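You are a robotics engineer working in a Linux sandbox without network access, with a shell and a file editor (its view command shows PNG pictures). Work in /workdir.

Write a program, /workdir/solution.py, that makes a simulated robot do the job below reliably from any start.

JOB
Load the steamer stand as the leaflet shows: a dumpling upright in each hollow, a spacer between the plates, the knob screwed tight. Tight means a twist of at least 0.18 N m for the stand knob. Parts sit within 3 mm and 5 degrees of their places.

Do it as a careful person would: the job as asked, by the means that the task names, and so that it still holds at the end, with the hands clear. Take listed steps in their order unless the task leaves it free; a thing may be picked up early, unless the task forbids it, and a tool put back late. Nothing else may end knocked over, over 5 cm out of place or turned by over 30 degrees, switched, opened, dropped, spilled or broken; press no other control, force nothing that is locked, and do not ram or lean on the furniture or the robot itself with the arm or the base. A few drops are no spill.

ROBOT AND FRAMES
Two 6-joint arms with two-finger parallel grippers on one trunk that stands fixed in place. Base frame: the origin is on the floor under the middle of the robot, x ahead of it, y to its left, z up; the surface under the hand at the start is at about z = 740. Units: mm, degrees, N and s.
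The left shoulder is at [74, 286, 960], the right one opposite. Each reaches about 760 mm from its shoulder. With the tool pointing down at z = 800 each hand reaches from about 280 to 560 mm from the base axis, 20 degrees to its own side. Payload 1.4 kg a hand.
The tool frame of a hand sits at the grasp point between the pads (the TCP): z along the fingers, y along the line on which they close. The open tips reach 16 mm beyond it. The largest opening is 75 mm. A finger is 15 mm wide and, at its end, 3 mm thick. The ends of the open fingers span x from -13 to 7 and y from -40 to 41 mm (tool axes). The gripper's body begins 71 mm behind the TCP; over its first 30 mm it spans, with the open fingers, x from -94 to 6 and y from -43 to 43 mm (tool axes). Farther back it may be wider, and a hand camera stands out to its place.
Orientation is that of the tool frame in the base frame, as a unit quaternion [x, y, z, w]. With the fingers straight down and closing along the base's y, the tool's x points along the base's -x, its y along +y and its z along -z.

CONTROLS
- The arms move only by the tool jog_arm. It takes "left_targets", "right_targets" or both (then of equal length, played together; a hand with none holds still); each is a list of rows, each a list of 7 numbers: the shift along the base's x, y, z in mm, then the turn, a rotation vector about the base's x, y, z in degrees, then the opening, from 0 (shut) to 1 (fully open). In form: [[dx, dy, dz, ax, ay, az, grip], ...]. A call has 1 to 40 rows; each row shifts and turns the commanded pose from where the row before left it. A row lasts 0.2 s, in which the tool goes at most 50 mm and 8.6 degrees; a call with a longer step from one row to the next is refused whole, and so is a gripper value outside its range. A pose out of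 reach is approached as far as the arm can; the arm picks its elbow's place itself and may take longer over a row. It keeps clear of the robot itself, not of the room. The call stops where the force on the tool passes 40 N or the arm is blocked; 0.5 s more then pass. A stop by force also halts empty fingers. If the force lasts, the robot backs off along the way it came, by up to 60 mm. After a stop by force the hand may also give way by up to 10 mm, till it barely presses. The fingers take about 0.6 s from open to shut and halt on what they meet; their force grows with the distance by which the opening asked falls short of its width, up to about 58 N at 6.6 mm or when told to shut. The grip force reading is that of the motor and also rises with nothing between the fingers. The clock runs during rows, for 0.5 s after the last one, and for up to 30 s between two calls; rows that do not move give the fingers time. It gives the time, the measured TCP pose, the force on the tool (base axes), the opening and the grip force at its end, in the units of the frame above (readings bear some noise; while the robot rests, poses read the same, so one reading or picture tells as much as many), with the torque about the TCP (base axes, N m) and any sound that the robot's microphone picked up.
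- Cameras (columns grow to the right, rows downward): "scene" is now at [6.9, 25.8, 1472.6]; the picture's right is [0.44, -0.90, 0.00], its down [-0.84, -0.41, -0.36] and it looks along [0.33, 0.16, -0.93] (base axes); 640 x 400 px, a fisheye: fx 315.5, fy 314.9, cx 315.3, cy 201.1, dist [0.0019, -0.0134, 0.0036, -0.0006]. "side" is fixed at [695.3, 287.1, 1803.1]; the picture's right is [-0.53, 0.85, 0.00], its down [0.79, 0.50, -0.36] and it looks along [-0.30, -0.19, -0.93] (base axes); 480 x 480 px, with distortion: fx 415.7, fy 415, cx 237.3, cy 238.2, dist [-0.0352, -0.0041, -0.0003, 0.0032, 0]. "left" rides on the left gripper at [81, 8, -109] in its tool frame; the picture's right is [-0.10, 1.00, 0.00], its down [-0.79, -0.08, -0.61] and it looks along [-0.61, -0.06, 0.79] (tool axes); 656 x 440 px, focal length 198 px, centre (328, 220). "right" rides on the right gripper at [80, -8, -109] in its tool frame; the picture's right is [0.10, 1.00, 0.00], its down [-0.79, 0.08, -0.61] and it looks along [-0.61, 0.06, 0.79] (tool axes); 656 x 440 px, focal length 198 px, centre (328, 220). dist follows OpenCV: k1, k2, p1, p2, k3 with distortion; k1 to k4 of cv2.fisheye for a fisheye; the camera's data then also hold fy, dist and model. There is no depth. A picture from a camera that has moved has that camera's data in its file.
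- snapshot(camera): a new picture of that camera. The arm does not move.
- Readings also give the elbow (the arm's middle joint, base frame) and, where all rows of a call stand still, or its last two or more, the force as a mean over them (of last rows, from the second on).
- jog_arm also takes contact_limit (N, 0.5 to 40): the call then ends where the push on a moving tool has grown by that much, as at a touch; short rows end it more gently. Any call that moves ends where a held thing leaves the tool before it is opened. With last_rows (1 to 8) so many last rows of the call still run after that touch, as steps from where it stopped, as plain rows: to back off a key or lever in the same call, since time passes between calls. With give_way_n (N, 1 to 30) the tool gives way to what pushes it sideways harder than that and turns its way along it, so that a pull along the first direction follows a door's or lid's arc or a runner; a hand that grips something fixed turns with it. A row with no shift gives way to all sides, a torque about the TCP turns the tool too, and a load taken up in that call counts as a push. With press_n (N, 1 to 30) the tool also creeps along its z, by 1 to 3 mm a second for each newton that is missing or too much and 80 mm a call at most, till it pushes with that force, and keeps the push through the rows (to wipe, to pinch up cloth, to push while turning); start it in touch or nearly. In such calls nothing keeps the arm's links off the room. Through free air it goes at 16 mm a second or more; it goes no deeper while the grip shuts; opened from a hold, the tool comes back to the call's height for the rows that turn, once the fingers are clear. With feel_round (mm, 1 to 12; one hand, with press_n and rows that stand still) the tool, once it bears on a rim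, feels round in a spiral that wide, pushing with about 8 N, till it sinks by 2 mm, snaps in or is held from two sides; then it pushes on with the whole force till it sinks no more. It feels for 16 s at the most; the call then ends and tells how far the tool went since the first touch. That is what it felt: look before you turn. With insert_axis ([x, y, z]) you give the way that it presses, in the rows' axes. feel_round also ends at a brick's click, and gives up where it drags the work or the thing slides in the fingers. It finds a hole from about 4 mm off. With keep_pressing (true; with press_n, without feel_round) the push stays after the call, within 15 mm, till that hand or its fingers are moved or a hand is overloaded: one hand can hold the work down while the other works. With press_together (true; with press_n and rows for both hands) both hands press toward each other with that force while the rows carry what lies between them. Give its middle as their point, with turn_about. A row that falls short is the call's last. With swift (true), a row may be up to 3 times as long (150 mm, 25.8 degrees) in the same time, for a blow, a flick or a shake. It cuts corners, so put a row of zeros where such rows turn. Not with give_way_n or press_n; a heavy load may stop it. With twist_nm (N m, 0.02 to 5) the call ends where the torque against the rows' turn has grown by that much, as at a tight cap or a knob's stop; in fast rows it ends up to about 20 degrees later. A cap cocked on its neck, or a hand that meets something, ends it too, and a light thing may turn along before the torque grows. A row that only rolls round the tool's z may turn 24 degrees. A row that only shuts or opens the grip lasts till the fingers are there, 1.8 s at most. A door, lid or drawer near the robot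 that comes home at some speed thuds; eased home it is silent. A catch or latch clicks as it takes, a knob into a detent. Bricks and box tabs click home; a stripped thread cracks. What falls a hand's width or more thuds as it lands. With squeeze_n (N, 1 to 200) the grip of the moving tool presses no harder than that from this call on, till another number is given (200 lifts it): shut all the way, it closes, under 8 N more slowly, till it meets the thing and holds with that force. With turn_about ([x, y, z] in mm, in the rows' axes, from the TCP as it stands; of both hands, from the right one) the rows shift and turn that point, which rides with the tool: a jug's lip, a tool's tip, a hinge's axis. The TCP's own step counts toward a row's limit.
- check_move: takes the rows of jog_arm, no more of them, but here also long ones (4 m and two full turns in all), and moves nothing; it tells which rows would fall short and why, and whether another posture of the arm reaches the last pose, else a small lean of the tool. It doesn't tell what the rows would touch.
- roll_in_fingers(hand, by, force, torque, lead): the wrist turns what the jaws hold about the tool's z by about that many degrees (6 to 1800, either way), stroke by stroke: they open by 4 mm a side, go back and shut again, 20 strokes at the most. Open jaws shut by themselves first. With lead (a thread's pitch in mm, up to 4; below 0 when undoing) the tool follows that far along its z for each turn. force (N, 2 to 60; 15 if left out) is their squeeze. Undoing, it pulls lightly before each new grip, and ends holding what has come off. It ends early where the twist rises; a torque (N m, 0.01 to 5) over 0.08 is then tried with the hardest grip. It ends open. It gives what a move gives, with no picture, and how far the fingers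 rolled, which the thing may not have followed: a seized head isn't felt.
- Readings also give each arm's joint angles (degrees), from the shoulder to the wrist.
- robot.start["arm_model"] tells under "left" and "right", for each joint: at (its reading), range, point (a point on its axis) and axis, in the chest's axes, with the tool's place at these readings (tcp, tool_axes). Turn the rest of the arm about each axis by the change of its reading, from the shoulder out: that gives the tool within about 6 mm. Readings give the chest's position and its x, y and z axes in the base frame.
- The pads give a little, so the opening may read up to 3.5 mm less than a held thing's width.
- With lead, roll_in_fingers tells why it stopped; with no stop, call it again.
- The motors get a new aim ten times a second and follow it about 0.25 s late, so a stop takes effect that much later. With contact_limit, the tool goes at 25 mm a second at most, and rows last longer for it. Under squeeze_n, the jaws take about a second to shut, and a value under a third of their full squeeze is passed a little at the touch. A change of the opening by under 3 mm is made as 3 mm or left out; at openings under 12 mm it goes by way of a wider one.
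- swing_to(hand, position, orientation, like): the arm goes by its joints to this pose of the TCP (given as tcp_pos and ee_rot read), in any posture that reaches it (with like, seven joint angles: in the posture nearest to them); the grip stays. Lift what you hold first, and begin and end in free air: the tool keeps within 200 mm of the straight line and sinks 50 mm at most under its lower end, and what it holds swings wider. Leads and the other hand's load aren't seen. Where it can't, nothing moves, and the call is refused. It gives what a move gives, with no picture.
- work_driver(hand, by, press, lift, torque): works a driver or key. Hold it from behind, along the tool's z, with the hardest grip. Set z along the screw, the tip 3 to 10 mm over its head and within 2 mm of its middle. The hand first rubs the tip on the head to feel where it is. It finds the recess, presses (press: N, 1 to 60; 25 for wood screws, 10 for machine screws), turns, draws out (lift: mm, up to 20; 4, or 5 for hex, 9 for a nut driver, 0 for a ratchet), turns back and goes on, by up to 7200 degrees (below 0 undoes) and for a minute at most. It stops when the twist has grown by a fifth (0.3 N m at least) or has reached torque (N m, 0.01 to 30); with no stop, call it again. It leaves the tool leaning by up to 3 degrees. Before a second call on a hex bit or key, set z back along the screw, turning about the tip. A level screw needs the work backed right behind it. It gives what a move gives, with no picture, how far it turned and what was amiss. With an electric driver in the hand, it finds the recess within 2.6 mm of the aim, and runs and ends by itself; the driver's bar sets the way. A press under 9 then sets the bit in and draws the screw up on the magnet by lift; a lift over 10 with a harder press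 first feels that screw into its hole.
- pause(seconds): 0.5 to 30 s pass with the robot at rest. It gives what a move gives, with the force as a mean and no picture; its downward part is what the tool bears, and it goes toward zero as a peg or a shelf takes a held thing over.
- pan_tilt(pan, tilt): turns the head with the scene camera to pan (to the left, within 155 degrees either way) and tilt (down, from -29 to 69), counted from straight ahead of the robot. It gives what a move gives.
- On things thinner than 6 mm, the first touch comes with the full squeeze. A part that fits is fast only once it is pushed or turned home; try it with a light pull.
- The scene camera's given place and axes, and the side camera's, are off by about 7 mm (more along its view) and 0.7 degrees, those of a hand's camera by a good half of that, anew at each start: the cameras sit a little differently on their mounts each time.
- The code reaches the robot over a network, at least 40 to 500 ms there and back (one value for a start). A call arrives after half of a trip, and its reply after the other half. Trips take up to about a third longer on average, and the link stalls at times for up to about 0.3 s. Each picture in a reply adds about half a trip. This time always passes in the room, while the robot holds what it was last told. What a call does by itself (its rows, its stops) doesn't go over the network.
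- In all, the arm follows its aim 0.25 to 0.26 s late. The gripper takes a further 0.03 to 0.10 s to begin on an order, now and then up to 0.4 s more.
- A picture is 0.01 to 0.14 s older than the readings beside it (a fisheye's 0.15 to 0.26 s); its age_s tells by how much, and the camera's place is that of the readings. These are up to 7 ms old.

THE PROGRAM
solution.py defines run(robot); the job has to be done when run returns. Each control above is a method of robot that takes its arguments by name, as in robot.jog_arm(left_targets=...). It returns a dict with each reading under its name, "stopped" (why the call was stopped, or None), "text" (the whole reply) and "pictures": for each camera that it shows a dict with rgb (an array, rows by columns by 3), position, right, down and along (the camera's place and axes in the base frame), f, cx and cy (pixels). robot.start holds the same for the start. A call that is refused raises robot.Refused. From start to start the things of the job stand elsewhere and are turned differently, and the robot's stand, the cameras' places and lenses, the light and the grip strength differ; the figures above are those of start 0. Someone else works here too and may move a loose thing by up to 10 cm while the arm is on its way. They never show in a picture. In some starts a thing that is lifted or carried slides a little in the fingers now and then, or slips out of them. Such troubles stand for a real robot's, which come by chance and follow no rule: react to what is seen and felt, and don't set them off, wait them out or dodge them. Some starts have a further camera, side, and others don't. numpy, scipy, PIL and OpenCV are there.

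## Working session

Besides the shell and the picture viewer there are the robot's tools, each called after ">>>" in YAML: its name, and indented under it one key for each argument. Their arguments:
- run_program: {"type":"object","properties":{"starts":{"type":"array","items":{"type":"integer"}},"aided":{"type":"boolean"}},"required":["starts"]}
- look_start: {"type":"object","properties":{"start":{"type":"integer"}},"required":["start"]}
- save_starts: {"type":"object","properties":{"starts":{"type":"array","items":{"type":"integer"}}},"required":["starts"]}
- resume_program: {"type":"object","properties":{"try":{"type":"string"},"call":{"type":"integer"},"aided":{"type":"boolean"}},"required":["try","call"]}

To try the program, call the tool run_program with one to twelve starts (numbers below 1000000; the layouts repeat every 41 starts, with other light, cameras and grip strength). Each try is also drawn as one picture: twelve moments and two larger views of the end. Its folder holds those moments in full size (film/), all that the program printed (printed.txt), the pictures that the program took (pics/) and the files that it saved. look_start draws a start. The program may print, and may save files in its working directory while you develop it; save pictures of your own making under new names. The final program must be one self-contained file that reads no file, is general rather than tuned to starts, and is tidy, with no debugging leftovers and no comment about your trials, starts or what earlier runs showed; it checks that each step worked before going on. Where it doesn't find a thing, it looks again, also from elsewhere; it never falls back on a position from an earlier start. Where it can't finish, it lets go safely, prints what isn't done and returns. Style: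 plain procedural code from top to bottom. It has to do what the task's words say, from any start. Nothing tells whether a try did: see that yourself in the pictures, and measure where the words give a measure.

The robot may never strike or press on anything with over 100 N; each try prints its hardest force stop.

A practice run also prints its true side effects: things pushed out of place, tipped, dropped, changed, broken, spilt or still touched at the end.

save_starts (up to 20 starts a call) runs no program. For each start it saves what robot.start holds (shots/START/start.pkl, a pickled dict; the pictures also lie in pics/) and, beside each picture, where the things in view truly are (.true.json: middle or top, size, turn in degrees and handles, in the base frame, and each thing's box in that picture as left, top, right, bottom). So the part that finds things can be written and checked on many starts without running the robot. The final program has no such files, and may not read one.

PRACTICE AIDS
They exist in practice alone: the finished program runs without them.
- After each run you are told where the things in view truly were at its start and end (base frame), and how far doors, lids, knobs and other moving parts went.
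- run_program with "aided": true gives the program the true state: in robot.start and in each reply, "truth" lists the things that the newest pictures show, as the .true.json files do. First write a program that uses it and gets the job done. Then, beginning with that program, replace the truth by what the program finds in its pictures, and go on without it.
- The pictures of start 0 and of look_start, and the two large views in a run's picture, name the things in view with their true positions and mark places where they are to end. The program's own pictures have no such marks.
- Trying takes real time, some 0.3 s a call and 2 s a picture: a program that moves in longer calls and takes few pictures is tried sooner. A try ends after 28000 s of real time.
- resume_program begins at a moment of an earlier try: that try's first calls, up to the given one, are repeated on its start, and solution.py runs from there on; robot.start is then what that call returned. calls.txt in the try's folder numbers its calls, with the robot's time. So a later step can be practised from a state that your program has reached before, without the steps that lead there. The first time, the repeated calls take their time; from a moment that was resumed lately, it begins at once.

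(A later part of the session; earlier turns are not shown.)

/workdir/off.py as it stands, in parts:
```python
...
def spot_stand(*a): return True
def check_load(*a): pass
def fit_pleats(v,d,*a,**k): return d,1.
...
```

```bash
cd /workdir && sed -n 140,370p src/p4_things.py
```

```text
    """Points of a thing that make its silhouette, and the outward normals there in the picture."""
    cloud = on_thing(thing, CLOUDS[thing.kind])
    pixels = project(view, cloud)
    loop = cv2.convexHull(pixels.astype(np.float32), returnPoints=False).ravel()
    steps = pixels[np.roll(loop, -1)] - pixels[loop]
    run = np.r_[0, np.cumsum(length(steps))]
    at = np.interp((np.arange(count) + 0.5) / count * run[-1], run, np.arange(len(run)))
    edge = np.minimum(at.astype(int), len(loop) - 1)
    points = cloud[loop][edge] + (at - edge)[:, None] * (cloud[np.roll(loop, -1)] - cloud[loop])[edge]
    real = surface_distance(thing, points) < 0.5
    return points[real], (unit(steps)[edge] @ np.array([[0, -1], [1, 0]]))[real]


def moved(thing, change, pivot):
    """A thing shifted (first three numbers) and turned about a pivot (last three)."""
    rotation = turn(change[3:])
    return new_thing(thing.kind, pivot + change[:3] + rotation @ (thing.place - pivot), rotation @ thing.axes)


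def pixel_slopes(view, points, freedom, pivot):
    """How the pixels of points move with each freedom, a row of shift and turn."""
    motion = freedom[:, None, :3] + np.cross(np.radians(freedom[:, None, 3:]), points - pivot)
    return np.moveaxis(project(view, points + 0.01 * motion) - project(view, points), 0, -1) * 100


def fit_outline(view, thing, freedom, others=(), pivot=None):
    """Move a thing till its silhouette fits. Returns it, the share of the outline in sight, and the share of that which fits."""
    pivot = thing.place if pivot is None else pivot
    mask, grade = in_sight(view, list(others)), view.grades[thing.kind].astype(np.float32)
    scale = view.focal[0] / length(thing.place - view.place)
    amounts = np.zeros(len(freedom))
    for reach in (12, 6, 3, 1.5, 1.5):
        points, normals = outline(view, moved(thing, amounts @ freedom, pivot))
        span = int(2 * min(reach, 0.7 * RADIUS[thing.kind]) * scale) + 7
        along = np.arange(-span, span + 1) / 2
        lines = project(view, points)[:, None] + along[:, None] * normals[:, None]
        values, clear = sample(grade, lines, 0), sample(mask, lines, 0) > 0.9
        sums = np.pad(np.cumsum(values, 1), ((0, 0), (1, 0))) / 5
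        inside, outside = sums[:, 5:-5] - sums[:, :-10], sums[:, 10:] - sums[:, 5:-5]
        usable = np.lib.stride_tricks.sliding_window_view(clear, 10, axis=1).all(-1)
        where = along[4:-5] + 0.25
        best = np.argmax((inside - outside) * usable - 0.15 * abs(where) / along[-1], 1)[:, None]
        contrast = np.take_along_axis((inside - outside) * usable, best, 1)[:, 0]
        miss = where[best[:, 0]] + 2.5 * (np.take_along_axis(inside + outside, best, 1)[:, 0] - 1).clip(-0.3, 0.3)
        slope = np.einsum("nk,nkf->nf", normals, pixel_slopes(view, points, freedom, pivot))
        start, left = amounts, miss
        for tolerance in (reach * scale, 0.5 * reach * scale, 0.3 * reach * scale + 0.3):
            weight = ramp(contrast, 0.3, 0.55) / (1 + (left / tolerance) ** 2)
            amounts = np.linalg.solve(slope.T * weight @ slope + np.eye(len(freedom)), slope.T * weight @ (miss + slope @ start))
            left = miss - slope @ (amounts - start)
    seen = usable[:, len(where) // 2]
    fits = seen & (contrast > 0.35) & (abs(left) < 0.8 + 0.9 * scale)
    found = moved(thing, amounts @ freedom, pivot)
    found.misfit = (np.where(fits, abs(left) / (0.8 + 0.9 * scale), 1) @ seen + 1) / (seen.sum() + 1)
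    return found, seen.mean(), fits.sum() / max(seen.sum(), 1)


def fit_holes(view, plate, freedom, others=(), search=6.0, yaws=np.arange(-45, 45, 1.0)):
    """Move a plate till its steam holes fit. Returns it and the number of holes that do."""
    grey = cv2.GaussianBlur(np.log(view.rgb.mean(2) + 8), (0, 0), 0.5)
    size = 2 * int(2.6 * view.focal[0] / length(plate.place - view.place)) + 3
    spots = cv2.morphologyEx(grey, cv2.MORPH_BLACKHAT, np.ones((size, size))) * in_sight(view, list(others))
    flat = sample(spots, project(view, on_thing(plate, level_grid((0, 0), 100, 1.0, DECK))), 0)
    flat = np.minimum(flat, 0.6)
    flat = cv2.GaussianBlur(flat, (0, 0), 1.2) - cv2.GaussianBlur(flat, (0, 0), 3.0)
    shifts = (square(search, 1.0) + [100, 100, 0])[:, None]
    scores = np.array([sample(flat, shifts + STEAM_HOLES @ about(2, yaw).T, 0).sum(1) for yaw in yaws])
    yaw, shift = np.unravel_index(np.argmax(scores), scores.shape)
    found = new_thing("plate", on_thing(plate, shifts[shift, 0] - [100, 100, 0]), plate.axes @ about(2, yaws[yaw]))
    pivot, amounts = on_thing(found, 20 * UP), np.zeros(len(freedom))
    patch = square(4, 0.5)[length(square(4, 0.5)) <= 4]
    for tolerance in (2.0, 1.0, 0.4, 0.3):
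        now = moved(found, amounts @ freedom, pivot)
        points = on_thing(now, STEAM_HOLES)
        pixels = project(view, points[:, None] + patch @ now.axes.T)
        values = sample(spots, pixels, 0)
        peak = values.max(1)
        core = np.maximum(values - 0.4 * peak[:, None], 0) + 1e-9
        miss = (core[..., None] * pixels).sum(1) / core.sum(1)[:, None] - project(view, points)
        round_spot = (peak > 0.15) & ((core > 1e-6).mean(1) < 0.5)
        weight = round_spot / (1 + (length(miss) / tolerance) ** 2) ** 2 / 0.04
        slope = pixel_slopes(view, points, freedom, pivot)
        amounts = np.linalg.solve(np.einsum("n,nki,nkj->ij", weight, slope, slope) + np.eye(len(freedom)),
                                  np.einsum("n,nki,nk->i", weight, slope, miss + slope @ amounts))
    return moved(found, amounts @ freedom, pivot), int((round_spot & (length(miss) < 0.5)).sum())


def fit_pleats(view, dumpling, shifts, others=(), squash=np.eye(3)):
    """Shift a dumpling till its pleats fit. Returns it and their score, which passes PLEATED where they do."""
    scale = view.focal[0] / length(dumpling.place - view.place)
    grey, mask = np.log(view.rgb.mean(2) + 8), in_sight(view, list(others))
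    creases = (cv2.GaussianBlur(grey, (0, 0), 1.6 * scale) - cv2.GaussianBlur(grey, (0, 0), max(0.45 * scale, 0.5))).clip(-0.04, 0.04)
    points = dumpling.place + PLEAT_POINTS @ (squash @ dumpling.axes).T
    normals = unit(np.cross(np.gradient(points, axis=1), np.gradient(points, axis=0)))
    facing = ramp((normals * unit(view.place - points)).sum(-1), 0.2, 0.5)
    facing[0, 0] += 1e-6
    waves = np.exp(1j * PLEATS * np.radians(PLEAT_ANGLES + 0 * facing))[facing > 0]
    pixels = project(view, points[facing > 0] + shifts[:, None])
    weight, values = facing[facing > 0] * sample(mask, pixels, 0), sample(creases, pixels, 0)
    values -= ((values * weight).sum(1) / (weight.sum(1) + 1e-6))[:, None]
    first, second = (values * weight) @ waves, (values * weight) @ waves ** 2
    strength = abs(first) + (second * np.conj(unit(first[:, None])[:, 0]) ** 2).real
    scores = strength / np.sqrt(((values ** 2 + 1e-5) * weight).sum(1) * max(facing.sum(), 150) + 1e-9)
    peak = np.maximum(scores - 0.85 * scores.max(), 1e-9) * (length(shifts - shifts[np.argmax(scores)]) < 2.5)
    return new_thing("dumpling", dumpling.place + peak @ shifts / peak.sum(), dumpling.axes), scores.max()


def square(half, step=0.75):
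    """Level shifts in all directions."""
    return level_grid((0, 0), half, step, 0).reshape(-1, 3)


SINKING = 30 * np.eye(6)[2:3]
SLIDING = 30 * np.eye(6)[:2]
SLIDING_AND_SPINNING = np.diag([30, 30, 0.3, 0.1, 0.1, 30])


def resting_axes(kind, step):
    """The ways in which a small part can rest: upright, or fallen toward bearings a step apart."""
    return [np.eye(3)] + [about(2, way) @ about(1, lean) for lean in FALLEN[kind]
                          for way in range(0, 180 if kind == "spacer" else 360, step if lean < 180 else 360)]


def identify(view, kind, place, others):
    """The resting pose in which a small part best fits the picture near a place; None if none does."""
    options = []
    for axes in resting_axes(kind, 12):
        guess = resting(kind, place, axes)
        found, seen, fits = fit_outline(view, guess, SLIDING, others)
        good = seen > 0.4 and fits > 0.6 and length(found.place - guess.place) < 15
        if kind == "dumpling":
            found, score = fit_pleats(view, found if good else guess, square(4.5), others)
            options.append((score - PLEATED - 0.04 * (axes[2, 2] < 1), found))
        elif good:
            options.append((0.5 - found.misfit + 0.03 * (axes[2, 2] == 1), found))
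    merit, found = max(options, key=lambda option: option[0], default=(0, None))
    note("identify", kind, ['%.2f %d %d' % (m, lean_of(t), bearing(t.axes[:, 2])) for m, t in sorted(options, key=lambda o: -o[0])[:4]], options and '%.2f' % options[0][0])
    return found if merit > 0 else None


def scan_for_dumpling(view, plate, others):
    """A dumpling anywhere on a plate, where only its pleats set it off from the steel; or None."""
    places = plate.place + square(76, 2.0)[length(square(76, 2.0)) < 76]
    shifts = places - places[0]
    shifts[:, 2] = support_height("dumpling", places) - support_height("dumpling", places[0])
    found, score = max((fit_pleats(view, resting("dumpling", places[0], axes), shifts, others)
                        for axes in resting_axes("dumpling", 24)), key=lambda option: option[1])
    note("scan %.2f" % score, found.place, lean_of(found))
    return identify(view, "dumpling", waist_of(found), others) if score > 0.8 * PLEATED else None


def find_shapes(view, kind, middle, half, others=(), level=TABLE):
    """Things of a kind's colour and size within a square of a level, the best fitting first."""
    radius = RADIUS[kind]
    grid = level_grid(middle, half + 2 * radius, radius / 7, level + min(0.5 * HEIGHT[kind], 0.8 * radius))
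    pixels = project(view, grid)
    flat, clear = sample(view.grades[kind].astype(np.float32), pixels, 0), sample(in_sight(view, list(others)), pixels, 0)
    away = length(level_grid((0, 0), 12, 1, 0)) / 7
    disc, ring = (cv2.filter2D(flat * clear, -1, np.float32(k)) / (cv2.filter2D(clear, -1, np.float32(k)) + 0.1 * k.sum())
                  for k in (away < 0.8, (away > 1.25) & (away < 1.7)))
    score = disc - ring
    peaks = (score == cv2.dilate(score, np.ones((11, 11)))) & (score > 0.3)
    found = []
    for value, spot in sorted(zip(score[peaks], grid[peaks]), key=lambda pair: -pair[0])[:40]:
        guess = resting(kind, spot) if level == TABLE else new_thing(kind, at_height(spot, level))
        thing, seen, fits = fit_outline(view, guess, SLIDING, others)
        thing, seen, fits = fit_outline(view, thing, SLIDING, others) if fits > 0.3 else (thing, seen, fits)
        if seen > 0.4 and fits > 0.5 and all(length(thing.place - other.place) > radius for _, other in found):
            found.append((fits * (1 + seen) + value / 4, thing))
    return [thing for _, thing in sorted(found, key=lambda pair: -pair[0])]


# ---------------------------------------------------------------- the layout, from the head camera

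PLAN = level_grid((450, 100), 900, 4.0, TABLE)  # the cells of the maps of the table


def plan_value(cells, points):
    index = np.clip(np.rint((points[..., :2] - PLAN[0, 0, :2]) / 4).astype(int), 0, len(PLAN) - 1)
    return cells[index[..., 1], index[..., 0]]


def distance_from(cells):
    return 4 * cv2.distanceTransform(np.uint8(~cells), cv2.DIST_L2, 5) - 2


def largest_patch(cells):
    _, labels, stats, _ = cv2.connectedComponentsWithStats(np.uint8(cells))
    return labels == 1 + np.argmax(stats[1:, cv2.CC_STAT_AREA]) if len(stats) > 1 else cells


def filled(polygon):
    corners = np.rint((polygon.reshape(-1, 2) - PLAN[0, 0, :2]) / 4).astype(np.int32)
    return cv2.fillConvexPoly(np.zeros(PLAN.shape[:2], np.uint8), corners, 1) > 0


def head_view(pan=10, tilt=55):
    W.robot.pan_tilt(pan=pan, tilt=tilt)
    W.robot.pause(seconds=0.5)
    view = new_view("scene")
    locate_view(view, 60)
    classify(view)
    return view


def map_fixtures(view):
    """Map the table's extent, the tray and whatever else stands in the way."""
    pixels = project(view, PLAN)
    bare, leaf, pale = (sample(view.grades[name].astype(np.float32), pixels, 0) > 0.5 for name in ("table", "leaf", "plate"))
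    table = filled(cv2.convexHull(np.float32(PLAN[largest_patch(cv2.erode(np.uint8(bare), np.ones((3, 3))))][:, :2])))
    leaf = largest_patch(sample(view.grades["leaf"].astype(np.float32), project(view, PLAN + 4 * UP), 0) * table > 0.5)
    if leaf.sum() < 1000:
        raise Trouble("the tray is not in sight")
    middle, size, angle = cv2.minAreaRect(np.float32(PLAN[leaf][:, :2]))
    leaf, tray = (filled(cv2.boxPoints((middle, np.add(size, rim), angle))) for rim in (0, 30))
    unknown = cv2.morphologyEx(np.uint8(table & pale & ~tray), cv2.MORPH_CLOSE, np.ones((5, 5))) > 0
    leaflet = largest_patch(unknown)
    leaflet = filled(cv2.convexHull(np.float32(PLAN[leaflet][:, :2]))) if leaflet.sum() > 2200 else leaflet & False
    crossbar = (PLAN[..., 0] < 166) & (abs(PLAN[..., 1]) < 430)
    shoulders = np.minimum(*(length((PLAN - arm.foot)[..., :2]) for arm in W.arms.values())) < 65
    W.walls = [(distance_from(tray & ~leaf), 0, TABLE + 13), (distance_from(leaflet), 0, TABLE + 240),
               (distance_from(crossbar), 805, 882), (distance_from(shoulders), 805, 1010)]
    W.on_table = table
    W.room_on_table = np.minimum(distance_from(~table) - 10, distance_from(tray | leaflet))
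    W.room_on_leaf = distance_from(~leaf)
```

```bash
cd /workdir && cat src/p3_calib.py src/dev.py
```

```text
# ---------------------------------------------------------------- cameras

def camera_axes(picture):
    return Rotation.from_matrix(np.array([picture["right"], picture["down"], picture["along"]]).T).as_matrix()


def fisheye_radius(view, angle):
    k = view.lens["dist"]
    return angle * np.polyval([k[3], k[2], k[1], k[0], 1], angle ** 2)


def project(view, points):
    """Pixels (column, row) of points."""
    c = (points - view.place) @ view.axes
    if view.lens.get("model") == "fisheye":
        off = np.maximum(length(c[..., :2]), 1e-9)
        flat = c[..., :2] * (fisheye_radius(view, np.arctan2(off, c[..., 2])) / off)[..., None]
    else:
        flat = c[..., :2] / np.maximum(c[..., 2:], 1e-3)
    return flat * view.focal + view.centre


def rays(view, pixels):
    """Directions in the table's frame through pixels."""
    flat = (np.asarray(pixels, float) - view.centre) / view.focal
    if view.lens.get("model") == "fisheye":
        angles = np.linspace(0, 1.45, 300)
        angle = np.interp(length(flat), fisheye_radius(view, angles), angles)
        flat = unit(flat) * np.tan(angle)[..., None]
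    return unit(np.concatenate([flat, np.ones(flat.shape[:-1] + (1,))], -1)) @ view.axes.T


def on_level(view, directions, z):
    """Where rays from the camera meet the level z."""
    return view.place + directions * ((z - view.place[2]) / np.minimum(directions[..., 2], -1e-3))[..., None]


def sample(image, pixels, outside=np.nan):
    """The image's values at an array of pixels with two leading dimensions."""
    pixels = np.clip(pixels, -9, 9999).astype(np.float32)
    return cv2.remap(image, pixels[..., 0], pixels[..., 1], cv2.INTER_LINEAR,
                     borderMode=cv2.BORDER_CONSTANT, borderValue=(outside,) * 4)


def level_grid(middle, half, step, z):
    """A square of points on a level; x runs along the columns, y along the rows."""
    ticks = np.arange(-half, half + step / 2, step)
    x, y = np.meshgrid(middle[0] + ticks, middle[1] + ticks)
    return np.dstack([x, y, np.full_like(x, z)])


def new_view(camera):
    """Take a picture, with the camera's pose as far as the readings tell it."""
    picture = W.robot.snapshot(camera=camera)["pictures"][camera]
    view = Record(camera=camera, rgb=picture["rgb"].astype(np.float32), lens=picture,
                  focal=np.array([picture["f"], picture.get("fy", picture["f"])]),
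                  centre=np.array([picture["cx"], picture["cy"]]) - 0.5,
                  place=np.array(picture["position"], float), axes=camera_axes(picture))
    if camera in HANDS:
        arm = W.arms[camera]
        view.joints, view.width = (arm.q, arm.way, sum(gravity_torques(arm, arm.q))), arm.width
        view.place, view.axes = lens_pose(arm, arm.errors, *tool_pose(arm))
    return view


def lens_pose(arm, errors, place, axes):
    return place + axes @ (arm.lens + errors[4, :3]), axes @ turn(errors[4, 3:]) @ arm.lens_axes


# ---------------------------------------------------------------- calibration on the table top

def table_mask(view):
    red, green, blue = np.moveaxis(cv2.GaussianBlur(view.rgb, (0, 0), 1.2) + 4, -1, 0)
    mask = (red > 1.25 * green) & (blue > 0.62 * green) & (red > 25)
    return cv2.morphologyEx(mask.astype(np.uint8), cv2.MORPH_OPEN, np.ones((3, 3)))


def find_marks(view):
    """Find marks in the table's mottle, in a picture that is first laid flat on the table."""
    height = view.place[2] - TABLE
    step = 1.25 if view.camera in HANDS else 2.0
    middle = view.place + 0.5 * height * unit(view.axes[:, 2] * [1, 1, 0])
    grid = level_grid(middle, min(2.6 * height, 320 * step), step, TABLE)
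    pixels = project(view, grid)
    grey = cv2.GaussianBlur(np.log(view.rgb @ np.float32([0.5, 0.35, 0.15]) + 5), (0, 0), 0.6)
    valid = sample(cv2.erode(table_mask(view), np.ones((5, 5))).astype(np.float32), pixels, 0) > 0.99
    detail = np.minimum(length(np.gradient(pixels, axis=0)), length(np.gradient(pixels, axis=1)))
    valid = (valid & (detail > 0.35) & (length(grid - view.place) < 3.5 * height)).astype(np.float32)
    view.mark_rays, view.mark_looks = np.zeros((0, 3)), np.zeros((0, 128), np.float32)
    if valid.sum() < 500:
        return
    flat = sample(grey, pixels, 0) * valid
    fine, coarse = (cv2.GaussianBlur(flat, (0, 0), mm / step) / (cv2.GaussianBlur(valid, (0, 0), mm / step) + 1e-6)
                    for mm in (1.0, 9.0))
    mottle = (fine - coarse) * valid
    image = np.clip(128 + 45 * mottle / (mottle[valid > 0].std() + 1e-6), 0, 255).astype(np.uint8)
    finder = cv2.SIFT_create(contrastThreshold=0.03, enable_precise_upscale=True)
    keys = finder.detect(image, cv2.erode(valid.astype(np.uint8), np.ones((9, 9))))
    keys, looks = finder.compute(image, sorted(keys, key=lambda k: -k.response * k.size)[:1500])
    if keys:
        spots = grid[0, 0] + step * np.array([[*k.pt, 0] for k in keys])
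        view.mark_rays, view.mark_looks = unit(spots - view.place) @ view.axes, looks


def mark_places(view):
    return on_level(view, view.mark_rays @ view.axes.T, TABLE)[:, :2]


def match_marks(places, looks, other_places, other_looks, gate):
    """Index pairs of marks that look alike, lie within gate of each other and agree on one mapping."""
    none = np.zeros(0, int), np.zeros(0, int)
    if len(places) < 12 or len(other_places) < 12:
        return none
    near = cKDTree(places).sparse_distance_matrix(cKDTree(other_places), gate, output_type="ndarray")
    i, j = near["i"], near["j"]
    unlike = np.concatenate([length(looks[i[k:k + 50000]] - other_looks[j[k:k + 50000]])
                             for k in range(0, len(i) + 1, 50000)])
    order = np.argsort(unlike)
    order = order[unlike[order] < 230]
    order = order[np.unique(i[order], return_index=True)[1]]
    if len(order) < 12:
        return none
    i, j = i[order], j[order]
    _, agree = cv2.findHomography(places[i], other_places[j], cv2.RANSAC, 1.5)
    agree = np.zeros(len(i), bool) if agree is None else agree.ravel() > 0
    return (i[agree], j[agree]) if agree.sum() >= 12 else none


def marks_and_slopes(view, which):
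    """Where marks lie on the table, and how that changes as the camera shifts and turns."""
    directions = view.mark_rays[which] @ view.axes.T
    spots = on_level(view, directions, TABLE)
    by_shift = np.eye(3)[:2] - directions[:, :2, None] / directions[:, 2:, None] * UP
    by_turn = np.cross((spots - view.place)[:, None], by_shift) * np.pi / 180
    return spots[:, :2], np.concatenate([by_shift, by_turn], 2)


def nudge_view(view, change):
    view.place, view.axes = view.place + change[:3], turn(change[3:]) @ view.axes


def align_views(views):
    """Adjust the cameras' poses till all pictures agree on the table's marks. Returns the linked views."""
    links = []
    for a, one in enumerate(views):
        for b, other in enumerate(views[:a]):
            i, j = match_marks(mark_places(one), one.mark_looks, mark_places(other), other.mark_looks, 75)
            if len(i) >= 20:
                links.append((a, b, i, j))
    given = [(view.place, view.axes) for view in views]
    for tolerance in (30, 30, 10, 3, 1, 1, 1, 1):
        normal, pull = np.eye(6 * len(views)) / 100, np.zeros(6 * len(views))
        for n, (view, (place, axes)) in enumerate(zip(views, given)):
            pull[6 * n:6 * n + 6] = np.r_[view.place - place, turn_of(view.axes @ axes.T)] / 100
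        for a, b, i, j in links:
            (spots, slopes), (other_spots, other_slopes) = marks_and_slopes(views[a], i), marks_and_slopes(views[b], j)
            miss = spots - other_spots
            slope = np.concatenate([slopes, -other_slopes], 2)
            # Misses count relative to the cameras' height, or shrinking the scene would pay.
            slope[:, :, [2, 8]] -= miss[:, :, None] / (views[a].place[2] + views[b].place[2] - 2 * TABLE)
            weight = 1 / (0.25 + (length(miss) / tolerance) ** 2)
            index = np.r_[6 * a:6 * a + 6, 6 * b:6 * b + 6]
            normal[np.ix_(index, index)] += np.einsum("n,nki,nkj->ij", weight, slope, slope)
            pull[index] += np.einsum("n,nki,nk->i", weight, slope, miss)
        for view, change in zip(views, -np.linalg.solve(normal, pull).reshape(-1, 6)):
            nudge_view(view, change)
    linked = {links[0][0]} if links else set()
    for _ in views:
        linked |= {n for a, b, _, _ in links if a in linked or b in linked for n in (a, b)}
    return [views[n] for n in sorted(linked)]


def reframe(place, axes, frame):
    """A camera pose after the map is shifted, turned and scaled within the table's plane."""
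    pivot, rotation = np.array([400, 0, TABLE]), about(2, frame[2])
    return pivot + (place - pivot) @ rotation.T * (1 + frame[3] / 100) + [frame[0], frame[1], 0], rotation @ axes


def fit_arms(free_frame=False):
    """Fit both arms' errors to the camera poses seen so far. Returns the map's fitted frame."""
    data = {}
    for name, arm in W.arms.items():
        q, way, torque, place, axes = (np.array(column) for column in zip(*W.sightings[name]))
        data[name] = (q, way, torque, forward(arm, q)[0], place, axes)

    def unpack(x):
        errors = {name: ERRORS[:, 0] + ERRORS[:, 1] * x[7 + 36 * n:43 + 36 * n].reshape(6, 6) for n, name in enumerate(HANDS)}
        return x[:4] * free_frame, x[4:7] * STAND_LEAN_SPREAD, errors

    def misses(x):
        frame, lean, errors = unpack(x)
        out = [x[:4] * 0.01, x[4:]]
        for name, arm in W.arms.items():
            q, way, torque, read, seen_place, seen_axes = data[name]
            place, axes, _ = forward(arm, real_angles(arm, errors[name], q, torque, way))
            rotation, shift = mounting(arm, errors[name], lean)
            out.append((place @ rotation.T + shift - read).mean(0)[:2] / 5 * free_frame)
            place, axes = lens_pose(arm, errors[name], place @ rotation.T + shift, rotation @ axes)
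            seen_place, seen_axes = reframe(seen_place, seen_axes, frame)
            miss = np.c_[(seen_place - place) / 0.45, turn_of(seen_axes @ axes.transpose(0, 2, 1)) / 0.09].ravel()
            out.append(miss / (1 + (miss / 3) ** 2) ** 0.25)
        return np.concatenate(out)

    W.fit = least_squares(misses, W.fit, method="lm", max_nfev=900 if free_frame else 170).x
    frame, W.lean, errors = unpack(W.fit)
    for name, arm in W.arms.items():
        arm.errors = errors[name]
    return frame


def remember_marks(view):
    """Add the view's marks to the map, where it has few so far."""
    places = mark_places(view)
    fresh = np.ones(len(places), bool)
    if len(W.map_places) and len(places):
        fresh = cKDTree(W.map_places).query_ball_point(places, 8, return_length=True) < 12
    W.map_places = np.vstack([W.map_places, places[fresh]])
    W.map_looks = np.vstack([W.map_looks, view.mark_looks[fresh]])


def locate_view(view, gate):
    """Correct a view's pose by the map. Returns how well the marks fix it, as mm of doubt."""
    find_marks(view)
    i, j = match_marks(mark_places(view), view.mark_looks, W.map_places, W.map_looks, gate)
    if len(i) < 15:
        return np.inf
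    place, axes = view.place, view.axes
    trust = (np.array([1, 1, 1, 5, 5, 5]) / (gate / 5)) ** 2
    for tolerance in (10, 2, 0.7, 0.7):
        spots, slope = marks_and_slopes(view, i)
        miss = spots - W.map_places[j]
        weight = 1 / (0.4 + (length(miss) / tolerance) ** 2)
        normal = np.einsum("n,nki,nkj->ij", weight, slope, slope) + np.diag(trust)
        pull = np.einsum("n,nki,nk->i", weight, slope, miss) + trust * np.r_[view.place - place, turn_of(view.axes @ axes.T)]
        nudge_view(view, -np.linalg.solve(normal, pull))
    return np.sqrt(np.trace(np.linalg.inv(normal)[:3, :3]))


def look(arm):
    """A hand camera's picture with its true pose; each one also refines the arm's calibration."""
    arm.drift = np.zeros(3)
    view = new_view(arm.name)
    doubt = locate_view(view, 12)
    if doubt == np.inf:
        doubt = locate_view(view, 100)
    if doubt < 0.6:
        remember_marks(view)
        W.sightings[arm.name].append((*view.joints, view.place, view.axes))
        del W.sightings[arm.name][len(SURVEY):-60]
        fit_arms()
    if doubt < 1.2:
        arm.drift = view_tool_pose(arm, view)[0] - tool_pose(arm)[0]
    view.tool, view.doubt, arm.view = view_tool_pose(arm, view), doubt, view
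    classify(view)
    return view


def view_tool_pose(arm, view):
    axes = view.axes @ (turn(arm.errors[4, 3:]) @ arm.lens_axes).T
    return view.place - axes @ (arm.lens + arm.errors[4, :3]), axes


def swing(arm, q):
    """Move high above everything by the joints."""
    follow(arm, np.linspace(arm.q, q, 40)[1:])


# Survey poses as bearing and distance from the arm's foot (inward positive), height, heading and tilt.
SURVEY = [(5, 330, 1000, 0, 15), (10, 400, 985, -70, 10), (25, 400, 990, -35, 25), (45, 430, 1040, -15, 35),
          (50, 330, 985, -75, -5), (40, 300, 985, 10, 0), (25, 390, 985, 80, 0), (10, 380, 1000, 50, 25),
          (-12, 380, 990, 20, 15)]


def survey_pose(arm, inward, distance, z, heading, tilt):
    way = -arm.side * inward
    return at_height(arm.foot + distance * toward(way), z), attitude(way - arm.side * heading, tilt)


def calibrate():
    """Survey the table with both hand cameras, map its marks and fit the arms' errors."""
    views = []
    for arm in W.arms.values():
        place, axes = tool_pose(arm)
        rise = motor_angles(arm, at_height(arm.foot + 0.85 * (place - arm.foot), 1030), attitude(bearing(place - arm.foot), 25))
        follow(arm, np.vstack([np.linspace(arm.q, rise, 20), np.linspace(rise, PARKED, 20)]))
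    for arm in W.arms.values():
        for station in SURVEY:
            swing(arm, motor_angles(arm, *survey_pose(arm, *station)))
            views.append(new_view(arm.name))
            find_marks(views[-1])
        swing(arm, PARKED)
    views = align_views(views)
    for view in views:
        W.sightings[view.camera].append((*view.joints, view.place, view.axes))
    if min(len(seen) for seen in W.sightings.values()) < 4:
        raise Trouble("the table's pattern could not be followed, so the arms are not calibrated")
    frame = fit_arms(free_frame=True)
    W.sightings = {name: [] for name in HANDS}
    for view in views:
        view.place, view.axes = reframe(view.place, view.axes, frame)
        W.sightings[view.camera].append((*view.joints, view.place, view.axes))
        find_marks(view)
        remember_marks(view)


# ---- development only
import pickle as _pk, time as _tm, traceback as _tb
np.set_printoptions(precision=2, suppress=True, linewidth=170)
CALLS = []; VIEWS = []
class Proxy:
    def __init__(s, robot):
        s.r = robot; s.start = robot.start; s.Refused = robot.Refused; s.truth = []; s.n = 0; s.base = 0; s.shots = 0; s.time = 0; s.last = robot.start
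        CALLS.append(('start', {}, robot.start))
    def __getattr__(s, name):
        def call(**kw):
            s.n += 1
            try: r = getattr(s.r, name)(**kw)
            except s.Refused as e:
                CALLS.append((name, {**kw, 'why': str(e)}, 'refused')); print('   [%d] refused %s' % (s.n, e)); raise
            s.time = r.get('time', s.time); s.last = r
            if name == 'snapshot': s.truth = r.get('truth') or []
            for p in (r.get('pictures') or {}).values(): p['shot'] = s.shots; s.shots += 1
            rr = dict(r)
            if rr.get('pictures'):
                rr['pictures'] = {c: {**p, 'rgb': None} for c, p in rr['pictures'].items()}
            CALLS.append((name, kw, rr))
            extra = [l for l in r['text'].split('\n') if not l.startswith(('left_', 'right_', 'chest', 'head', 'time', 'taken', 'left joints', 'right joints'))]
            if extra: print('   [%d] %s' % (s.n, ' / '.join(extra)[:400]))
            return r
        return call
def tag(view, name):
    VIEWS.append(dict(tag=name, call=W.robot.n, camera=view.camera, place=view.place, axes=view.axes, focal=view.focal, centre=view.centre,
        lens={k: v for k, v in view.lens.items() if k != 'rgb'}, shot=view.lens['shot'],
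        tool=view_tool_pose(W.arms[view.camera], view) if view.camera in HANDS else None, width=getattr(view, 'width', None)))
    return view
LOG = []; _print = print
def say(*a):
    LOG.append(' '.join(['[%d %.0fs]' % (W.robot.n + W.robot.base, W.robot.time)] + [str(x) for x in a]))
def print(*a):
    say('PRINT', *a); _print(LOG[-1].replace('PRINT ','')[:120]) if not a[0].startswith('   [') else 0
NAMES = {'stand': 'steamer stand', 'plate': 'steamer plate', 'spacer': 'brass spacer', 'knob': 'stand knob', 'dumpling': 'rice dumpling'}
def vs_truth(thing):
    """true base minus believed base, true tilt and yaw"""
    T = [t for t in W.robot.truth if t['name'] == NAMES[thing.kind]]
    if not T: return 'T none'
    D = [np.array(t['centre']) - (20 if thing.kind == 'dumpling' else HEIGHT[thing.kind] / 2) * thing.axes[:, 2] - thing.place for t in T]
    n = np.argmin(length(np.array(D)))
    return 'T %s tilt %s' % (np.round(D[n], 1), T[n].get('tilt'))
def truth(name):
    return [np.array(t['centre']) for t in W.robot.start.get('truth', []) if t['name'] == name]
def dev_run(robot, body):
    t = _tm.time(); c = _tm.process_time()
    try: body(Proxy(robot))
    except Exception: LOG.append(_tb.format_exc()); _print(_tb.format_exc()[-500:])
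    finally:
        if type(robot).__name__ != 'Replay':
            _pk.dump(CALLS, open('calls.pkl', 'wb')); _pk.dump(VIEWS, open('views.pkl', 'wb'))
            open('log.txt', 'w').write('\n'.join(LOG) + '\n')
        _print('real %.0f cpu %.0f' % (_tm.time() - t, _tm.process_time() - c))
_look = look
def look(arm):
    import inspect
    return tag(_look(arm), inspect.stack()[1].function)
note = say
def miss_of(arm, place, axes):
    p, a = tool_pose(arm); return np.r_[p - place, turn_of(a @ axes.T)]
class _P(_pk.Pickler):
    def persistent_id(s, o): return 'R' if o is Record else None
    def reducer_override(s, o):
        if isinstance(o, Record): return (Record, (), vars(o))
        return NotImplemented
class _U(_pk.Unpickler):
    def persistent_load(s, i): return Record
def checkpoint():
    if type(W.robot.r).__name__ == 'Replay': return
    d = {k: v for k, v in vars(W).items() if k != 'robot'}; d['map_looks'] = d['map_looks'].astype(np.uint8)
    keep = {n: a.view for n, a in W.arms.items()}
    for a in W.arms.values(): a.view = a.view and Record(camera=a.name, rgb=np.zeros((440, 656, 3), np.uint8)[..., :0], lens={}, focal=a.view.focal, centre=a.view.centre)
    with open('state_%02d_%d.pkl' % (len(stack()), W.robot.n + W.robot.base), 'wb') as f: _P(f, 4).dump(d)
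    for n, a in W.arms.items(): a.view = keep[n]
    say('== stack', len(stack()))
def load_state(robot, path):
    vars(W).update(_U(open(path, 'rb')).load()); W.robot = robot; W.map_looks = W.map_looks.astype(np.float32)
    if robot is not None: robot.base = int(path.split('_')[-1][:-4])
    if not hasattr(W,'mirages'):
        W.mirages=[]
        for t in W.things: t.sure=True; t.tilt=None
        for a in W.arms.values(): a.pinch=0; a.shut=False
    for n,a in W.arms.items():
        if not hasattr(a,'bears'):
            a.bears=0.0; W.sightings[n]=[(q,w,gravity_torques(a,q)[0],p,x) for q,w,p,x in W.sightings[n]]
_head_view = head_view
def head_view(*a): return tag(_head_view(*a), 'head')
_wake = wake
def wake(robot): _wake(robot)
_run = run
```

```bash
cd /workdir && ls runs | tail -30; ls runs/024_start1 | head -40; timeout 500 python3 off.py $(for s in 1 14 2 9; do ls runs/024_start$s/state_00* 2>/dev/null | head -1; done) -q
```

```text
018_start0
019_start0
020_start0
021_start0
022_start0
023_start1
023_start24
023_start4
024_start0
024_start10
024_start11
024_start14
024_start2
024_start3
024_start4
024_start5
024_start6
024_start7
024_start8
024_start9
025_start1
025_start12
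025_start3
025_start5
025_start6
025_start7
026_start24
026_start3
026_start7
026_start8
runs/024_start14/state_00_43.pkl None stand [603. 184.]
   0 SHIFT stand [602.84 183.69 740.  ] -> [398. 168. 740.] left tilt 30 -10.0 -20.0 cost 18.9ls: cannot access 'runs/024_start1': No such file or directory
Traceback (most recent call last):
  File "/workdir/off.py", line 63, in <module>
    while next_step(): next_step()()
                       ~~~~~~~~~~~^^
  File "solution.py", line 1932, in place_stand
    shift_thing(W.stand, places, wishes)
    ~~~~~~~~~~~^^^^^^^^^^^^^^^^^^^^^^^^^
  File "solution.py", line 1836, in shift_thing
    take(arm, thing, load, pick)
    ~~~~^^^^^^^^^^^^^^^^^^^^^^^^
  File "/workdir/off.py", line 23, in take
    def take(arm,thing,*a): KIND[0]=thing.kind; return _take(arm,thing,*a)
                                                       ~~~~~^^^^^^^^^^^^^^
  File "solution.py", line 1524, in take
    grip(arm, thing, load)
    ~~~~^^^^^^^^^^^^^^^^^^
  File "solution.py", line 1518, in grip
    check_load(arm, view, standing=True)
    ~~~~~~~~~~^^^^^^^^^^^^^^^^^^^^^^^^^^
TypeError: check_load() got an unexpected keyword argument 'standing'
```

```bash
cd /workdir && cat ex9.py ex8.py ex4.py build.sh
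```

```text
exec(open('/workdir/ex8.py').read().split('def drop')[0])
VARIANTS=[(3,32),(3,31.3),(2,32),(4,32)]
def body(robot):
    wake(robot); calibrate(); survey(); rng=np.random.default_rng(int(abs(W.stand.place[0])*100)); k=rng.integers(6)
    for arm in W.arms.values():
        with suppress(Trouble): stretch(arm)
    for n,d in enumerate(sorted(loose('dumpling'),key=lambda d:length(d.place-W.arms['right'].foot))):
        sq,ask=VARIANTS[(n+k)%4]; best=(np.inf,)
        for arm in sorted(W.arms.values(),key=lambda a:length(a.foot-d.place)):
            for tilt in ([0,12,24,35,45] if n%3 else [45,35,24,12]):
                load=ideal_load('dumpling',tilt); c=heading_costs(arm,load,d.place,HOVER,12,obstacles(d))
                if c.min()<12 and not np.isfinite(best[0]): best=c.min(),arm,load,HEADINGS[np.argmin(c)],tilt
        if not np.isfinite(best[0]): continue
        _,arm,load,h,tilt=best; out=[]
        try:
            hover_over(arm,d,load,h); p,a=pose_for(load,d.place,h); come_down(arm,p,a,(2.5,2.2),load.place)
            for i in range(16):
                m=len(CALLS); jaws(arm,ask,sq); s='!'*any(c[2]['stopped'] for c in CALLS[m:])
                w,f=arm.width,arm.pinch; send(arm,[arm.aim]*2)
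                out.append('%.1f/%.1f%s'%(arm.width,arm.pinch,s)+('(%.1f/%.1f)'%(w,f) if abs(w-arm.width)>.5 else ''))
                jaws(arm,50)
                glide(arm,p+(-1)**i*rng.uniform(0,2.2)*a[:,1]+rng.uniform(-1.5,1.5)*UP,a,.3)
            lift_clear(arm)
        except Trouble as e:
            say('T',e)
            with suppress(Trouble): clear_hands()
        say('G sq%g ask%g'%(sq,ask),arm.name[0],tilt,' '.join(out))
def stretch(arm):
    make_room_for(arm); jaws(arm, 40)
    best=None
    for way in np.arange(-50,51,5.):
        R=np.arange(560,760,1.); nodes=np.array([[way,r,TABLE+95,0,54] for r in R]); P,A=node_poses(arm,nodes)
        q=motor_angles(arm,P,A); idx=[np.argmin(abs(q[:,2]-t)) for t in (60,50,42,36,31,27,24)]; idx=[i for i in idx if spare_angle(arm,q[i])>1.5]; idx+=idx[:1]*(7-len(idx))
        sp,g=clearance(arm,P[idx],A[idx],40,obstacles())
        room=plan_value(W.room_on_table,P[idx]+150*toward(way)).mean()+plan_value(W.room_on_table,P[idx]-60*toward(way)).mean()
        if g.min()>15 and sp.min()>0 and (best is None or room>best[0]): best=room,P[idx],A[idx],way
    if best is None: say('no stretch',arm.name); return
    say('STRETCH',arm.name,best[3],'errors',arm.errors[0],'foot',arm.errors[5,:3])
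    for n,(p,a) in enumerate(list(zip(best[1],best[2]))+[(best[1][3],best[2][3])]):
        try: (travel if n==0 else glide)(arm,p,a)
        except Trouble as e: say('T',e); break
        arm.drift=np.zeros(3); v=new_view(arm.name); d=locate_view(v,100); tp=view_tool_pose(arm,v); mp=tool_pose(arm); tag(v,'stretch')
        say('S q3 %.1f aim %.1f'%(arm.q[2],arm.aim[2]),'doubt %.1f'%d,(tp[0]-mp[0])@about(2,best[3]),turn_of(tp[1]@mp[1].T)@about(2,best[3]),'dq',motor_angles(arm,*tp,arm.way)-arm.q)
    clear_hands(); park(arm)
def drop(site,up,pitch):
    arm=fetch('dumpling',ways_to_put('dumpling',site+30*UP,HOVER))
    h=best_heading(arm,site+up*UP,10); p,a=pose_for(arm.load,site+up*UP,h); travel(arm,p,a); check_load(arm,look(arm))
    for t in (pitch,-pitch,pitch/2,-pitch/2):
        a2=attitude(h,tilt_of(arm.load)+t); sp,g=clearance(arm,p[None],a2[None],50,obstacles(),arm.load)
        if sp[0]>2 and g[0]>5:
            with suppress(NoWay): glide(arm,p,a2); break
    th=arm.load.thing; jaws(arm,50); arm.load,arm.bears=None,0.; W.robot.pause(seconds=1.5); lift_clear(arm)
    v=tag(_look(arm),'dropped'); T=[t for t in W.robot.truth if t['name']=='rice dumpling']
    T=[t for t in T if all(length((np.array(t['centre'])-o.place)[:2])>14 for o in obstacles(th) if o.kind=='dumpling')]
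    W.things.remove(th)
    if not T: say('DROP lost'); return
    t=min(T,key=lambda t:length((np.array(t['centre'])-site)[:2])); c=np.array(t['centre']); say('DROP',site,t)
    d=new_thing('dumpling',c-20*UP); d.dropped=True; W.things.append(d); DROPPED.append(d)
    for v in islice(views_of(c),3): VIEWS[-1]['tag']='fallen'; VIEWS[-1]['truth']=t
DROPPED=[]
_loose=loose
def loose(kind): return [t for t in _loose(kind) if not hasattr(t,'dropped')]
def body(robot):
    wake(robot); calibrate(); survey(); rng=np.random.default_rng(int(abs(W.stand.place[0])*100))
    for arm in W.arms.values(): stretch(arm)
    while next_kind()!='dumpling':
        try: next_step()()
        except Trouble as e: say('T',e); clear_hands(); search()
    checkpoint()
    top=stack('plate')[0]; P=sorted(loose('plate'),key=lambda p:length(p.place-W.arms['left'].foot)); w=rng.uniform(0,360)
    sites=[top.place+55*toward(w)+12*UP,top.place+48*toward(w+180)+12*UP,P[0].place+45*toward(w+20)+12*UP,P[0].place+50*toward(w+200)+12*UP,P[1].place+50*toward(w+70)+12*UP,'tray','table','tray']
    for s in sites:
        try:
            if isinstance(s,str):
                pl,c=free_places(new_thing('dumpling',[0,0,0])); pl=pl[(pl[:,2]>TABLE)==(s=='tray')]
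                s=pl[np.argmin(length(pl-[330,-120,TABLE])+rng.uniform(0,60,len(pl)))]
            drop(s,rng.uniform(50,90),rng.choice([0,30,45,45]))
        except Trouble as e:
            say('T',e)
            with suppress(Trouble): clear_hands(); empty_hands()
    make_room_for(None); head_view(); checkpoint()
def body(robot): _run(robot)
#!/bin/bash
# ./build.sh            -> final program; ./build.sh FILE -> dev build with FILE as main (defines body(robot))
cd /workdir
if [ -z "$1" ]; then cat src/p*.py > solution.py
else (cat src/p*.py src/dev.py $1; echo; echo "def run(robot): dev_run(robot, body)") > solution.py; fi
python3 -c "import ast;ast.parse(open('solution.py').read())" && wc -l solution.py
```

```bash
cd /workdir && sed -i 's/def check_load(\*a): pass/def check_load(*a,**k): pass/' off.py && timeout 550 python3 off.py $(for s in 14 2 9 6; do ls runs/024_start$s/state_00* | head -1; done) runs/023_start1/state_00* -q; ./build.sh ex9.py
```

```text
runs/024_start14/state_00_43.pkl None stand [603. 184.]
   0 SHIFT stand [602.84 183.69 740.  ] -> [398. 168. 740.] left tilt 30 -10.0 -20.0 cost 18.9
   18 SHIFT knob [643.25 -22.56 740.  ] -> [526.  64. 740.] right tilt 42 30.0 40.0 cost 19.5
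   cpu 29, motion 848 s
runs/024_start2/state_00_43.pkl None stand [543.  19.]
   0 SHIFT stand [542.84  18.6  740.  ] -> [350. -56. 740.] left tilt 40 -30.0 -50.0 cost 19.3
   cpu 44, motion 828 s
runs/024_start9/state_00_43.pkl None stand [516. 230.]
   0 SHIFT stand [516.46 229.82 740.  ] -> [366. 224. 740.] left tilt 30 -10.0 -10.0 cost 17.9
   18 SHIFT knob [638.85  -0.73 740.  ] -> [510. 192. 740.] right tilt 50 30.0 70.0 cost 20.3
   cpu 25, motion 811 s
runs/024_start6/state_00_43.pkl None stand [482.  19.]
   0 SHIFT stand [482.06  18.87 740.  ] -> [310.  40. 740.] left tilt 30 -30.0 -50.0 cost 14.2
   18 SHIFT knob [ 654.25 -242.16  740.  ] -> [494.  80. 740.] right tilt 42 10.0 50.0 cost 19.4
   cpu 36, motion 851 s
runs/023_start1/state_00_43.pkl None stand [527.  57.]
   0 SHIFT stand [527.28  56.77 740.  ] -> [350.  64. 740.] left tilt 30 -30.0 -40.0 cost 17.7
2325 solution.pyTraceback (most recent call last):
  File "/workdir/off.py", line 63, in <module>
    while next_step(): next_step()()
                       ~~~~~~~~~~~^^
  File "solution.py", line 1941, in add_plate
    arm = fetch("plate", ways_to_put("plate", seat(), rise), yaw)
  File "solution.py", line 1897, in fetch
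    urgent = [thing for thing in loose(kind) if thing in astray() or lean_of(thing) > 20 or not thing.sure]
                                                                                                ^^^^^^^^^^
AttributeError: 'Record' object has no attribute 'sure'
```

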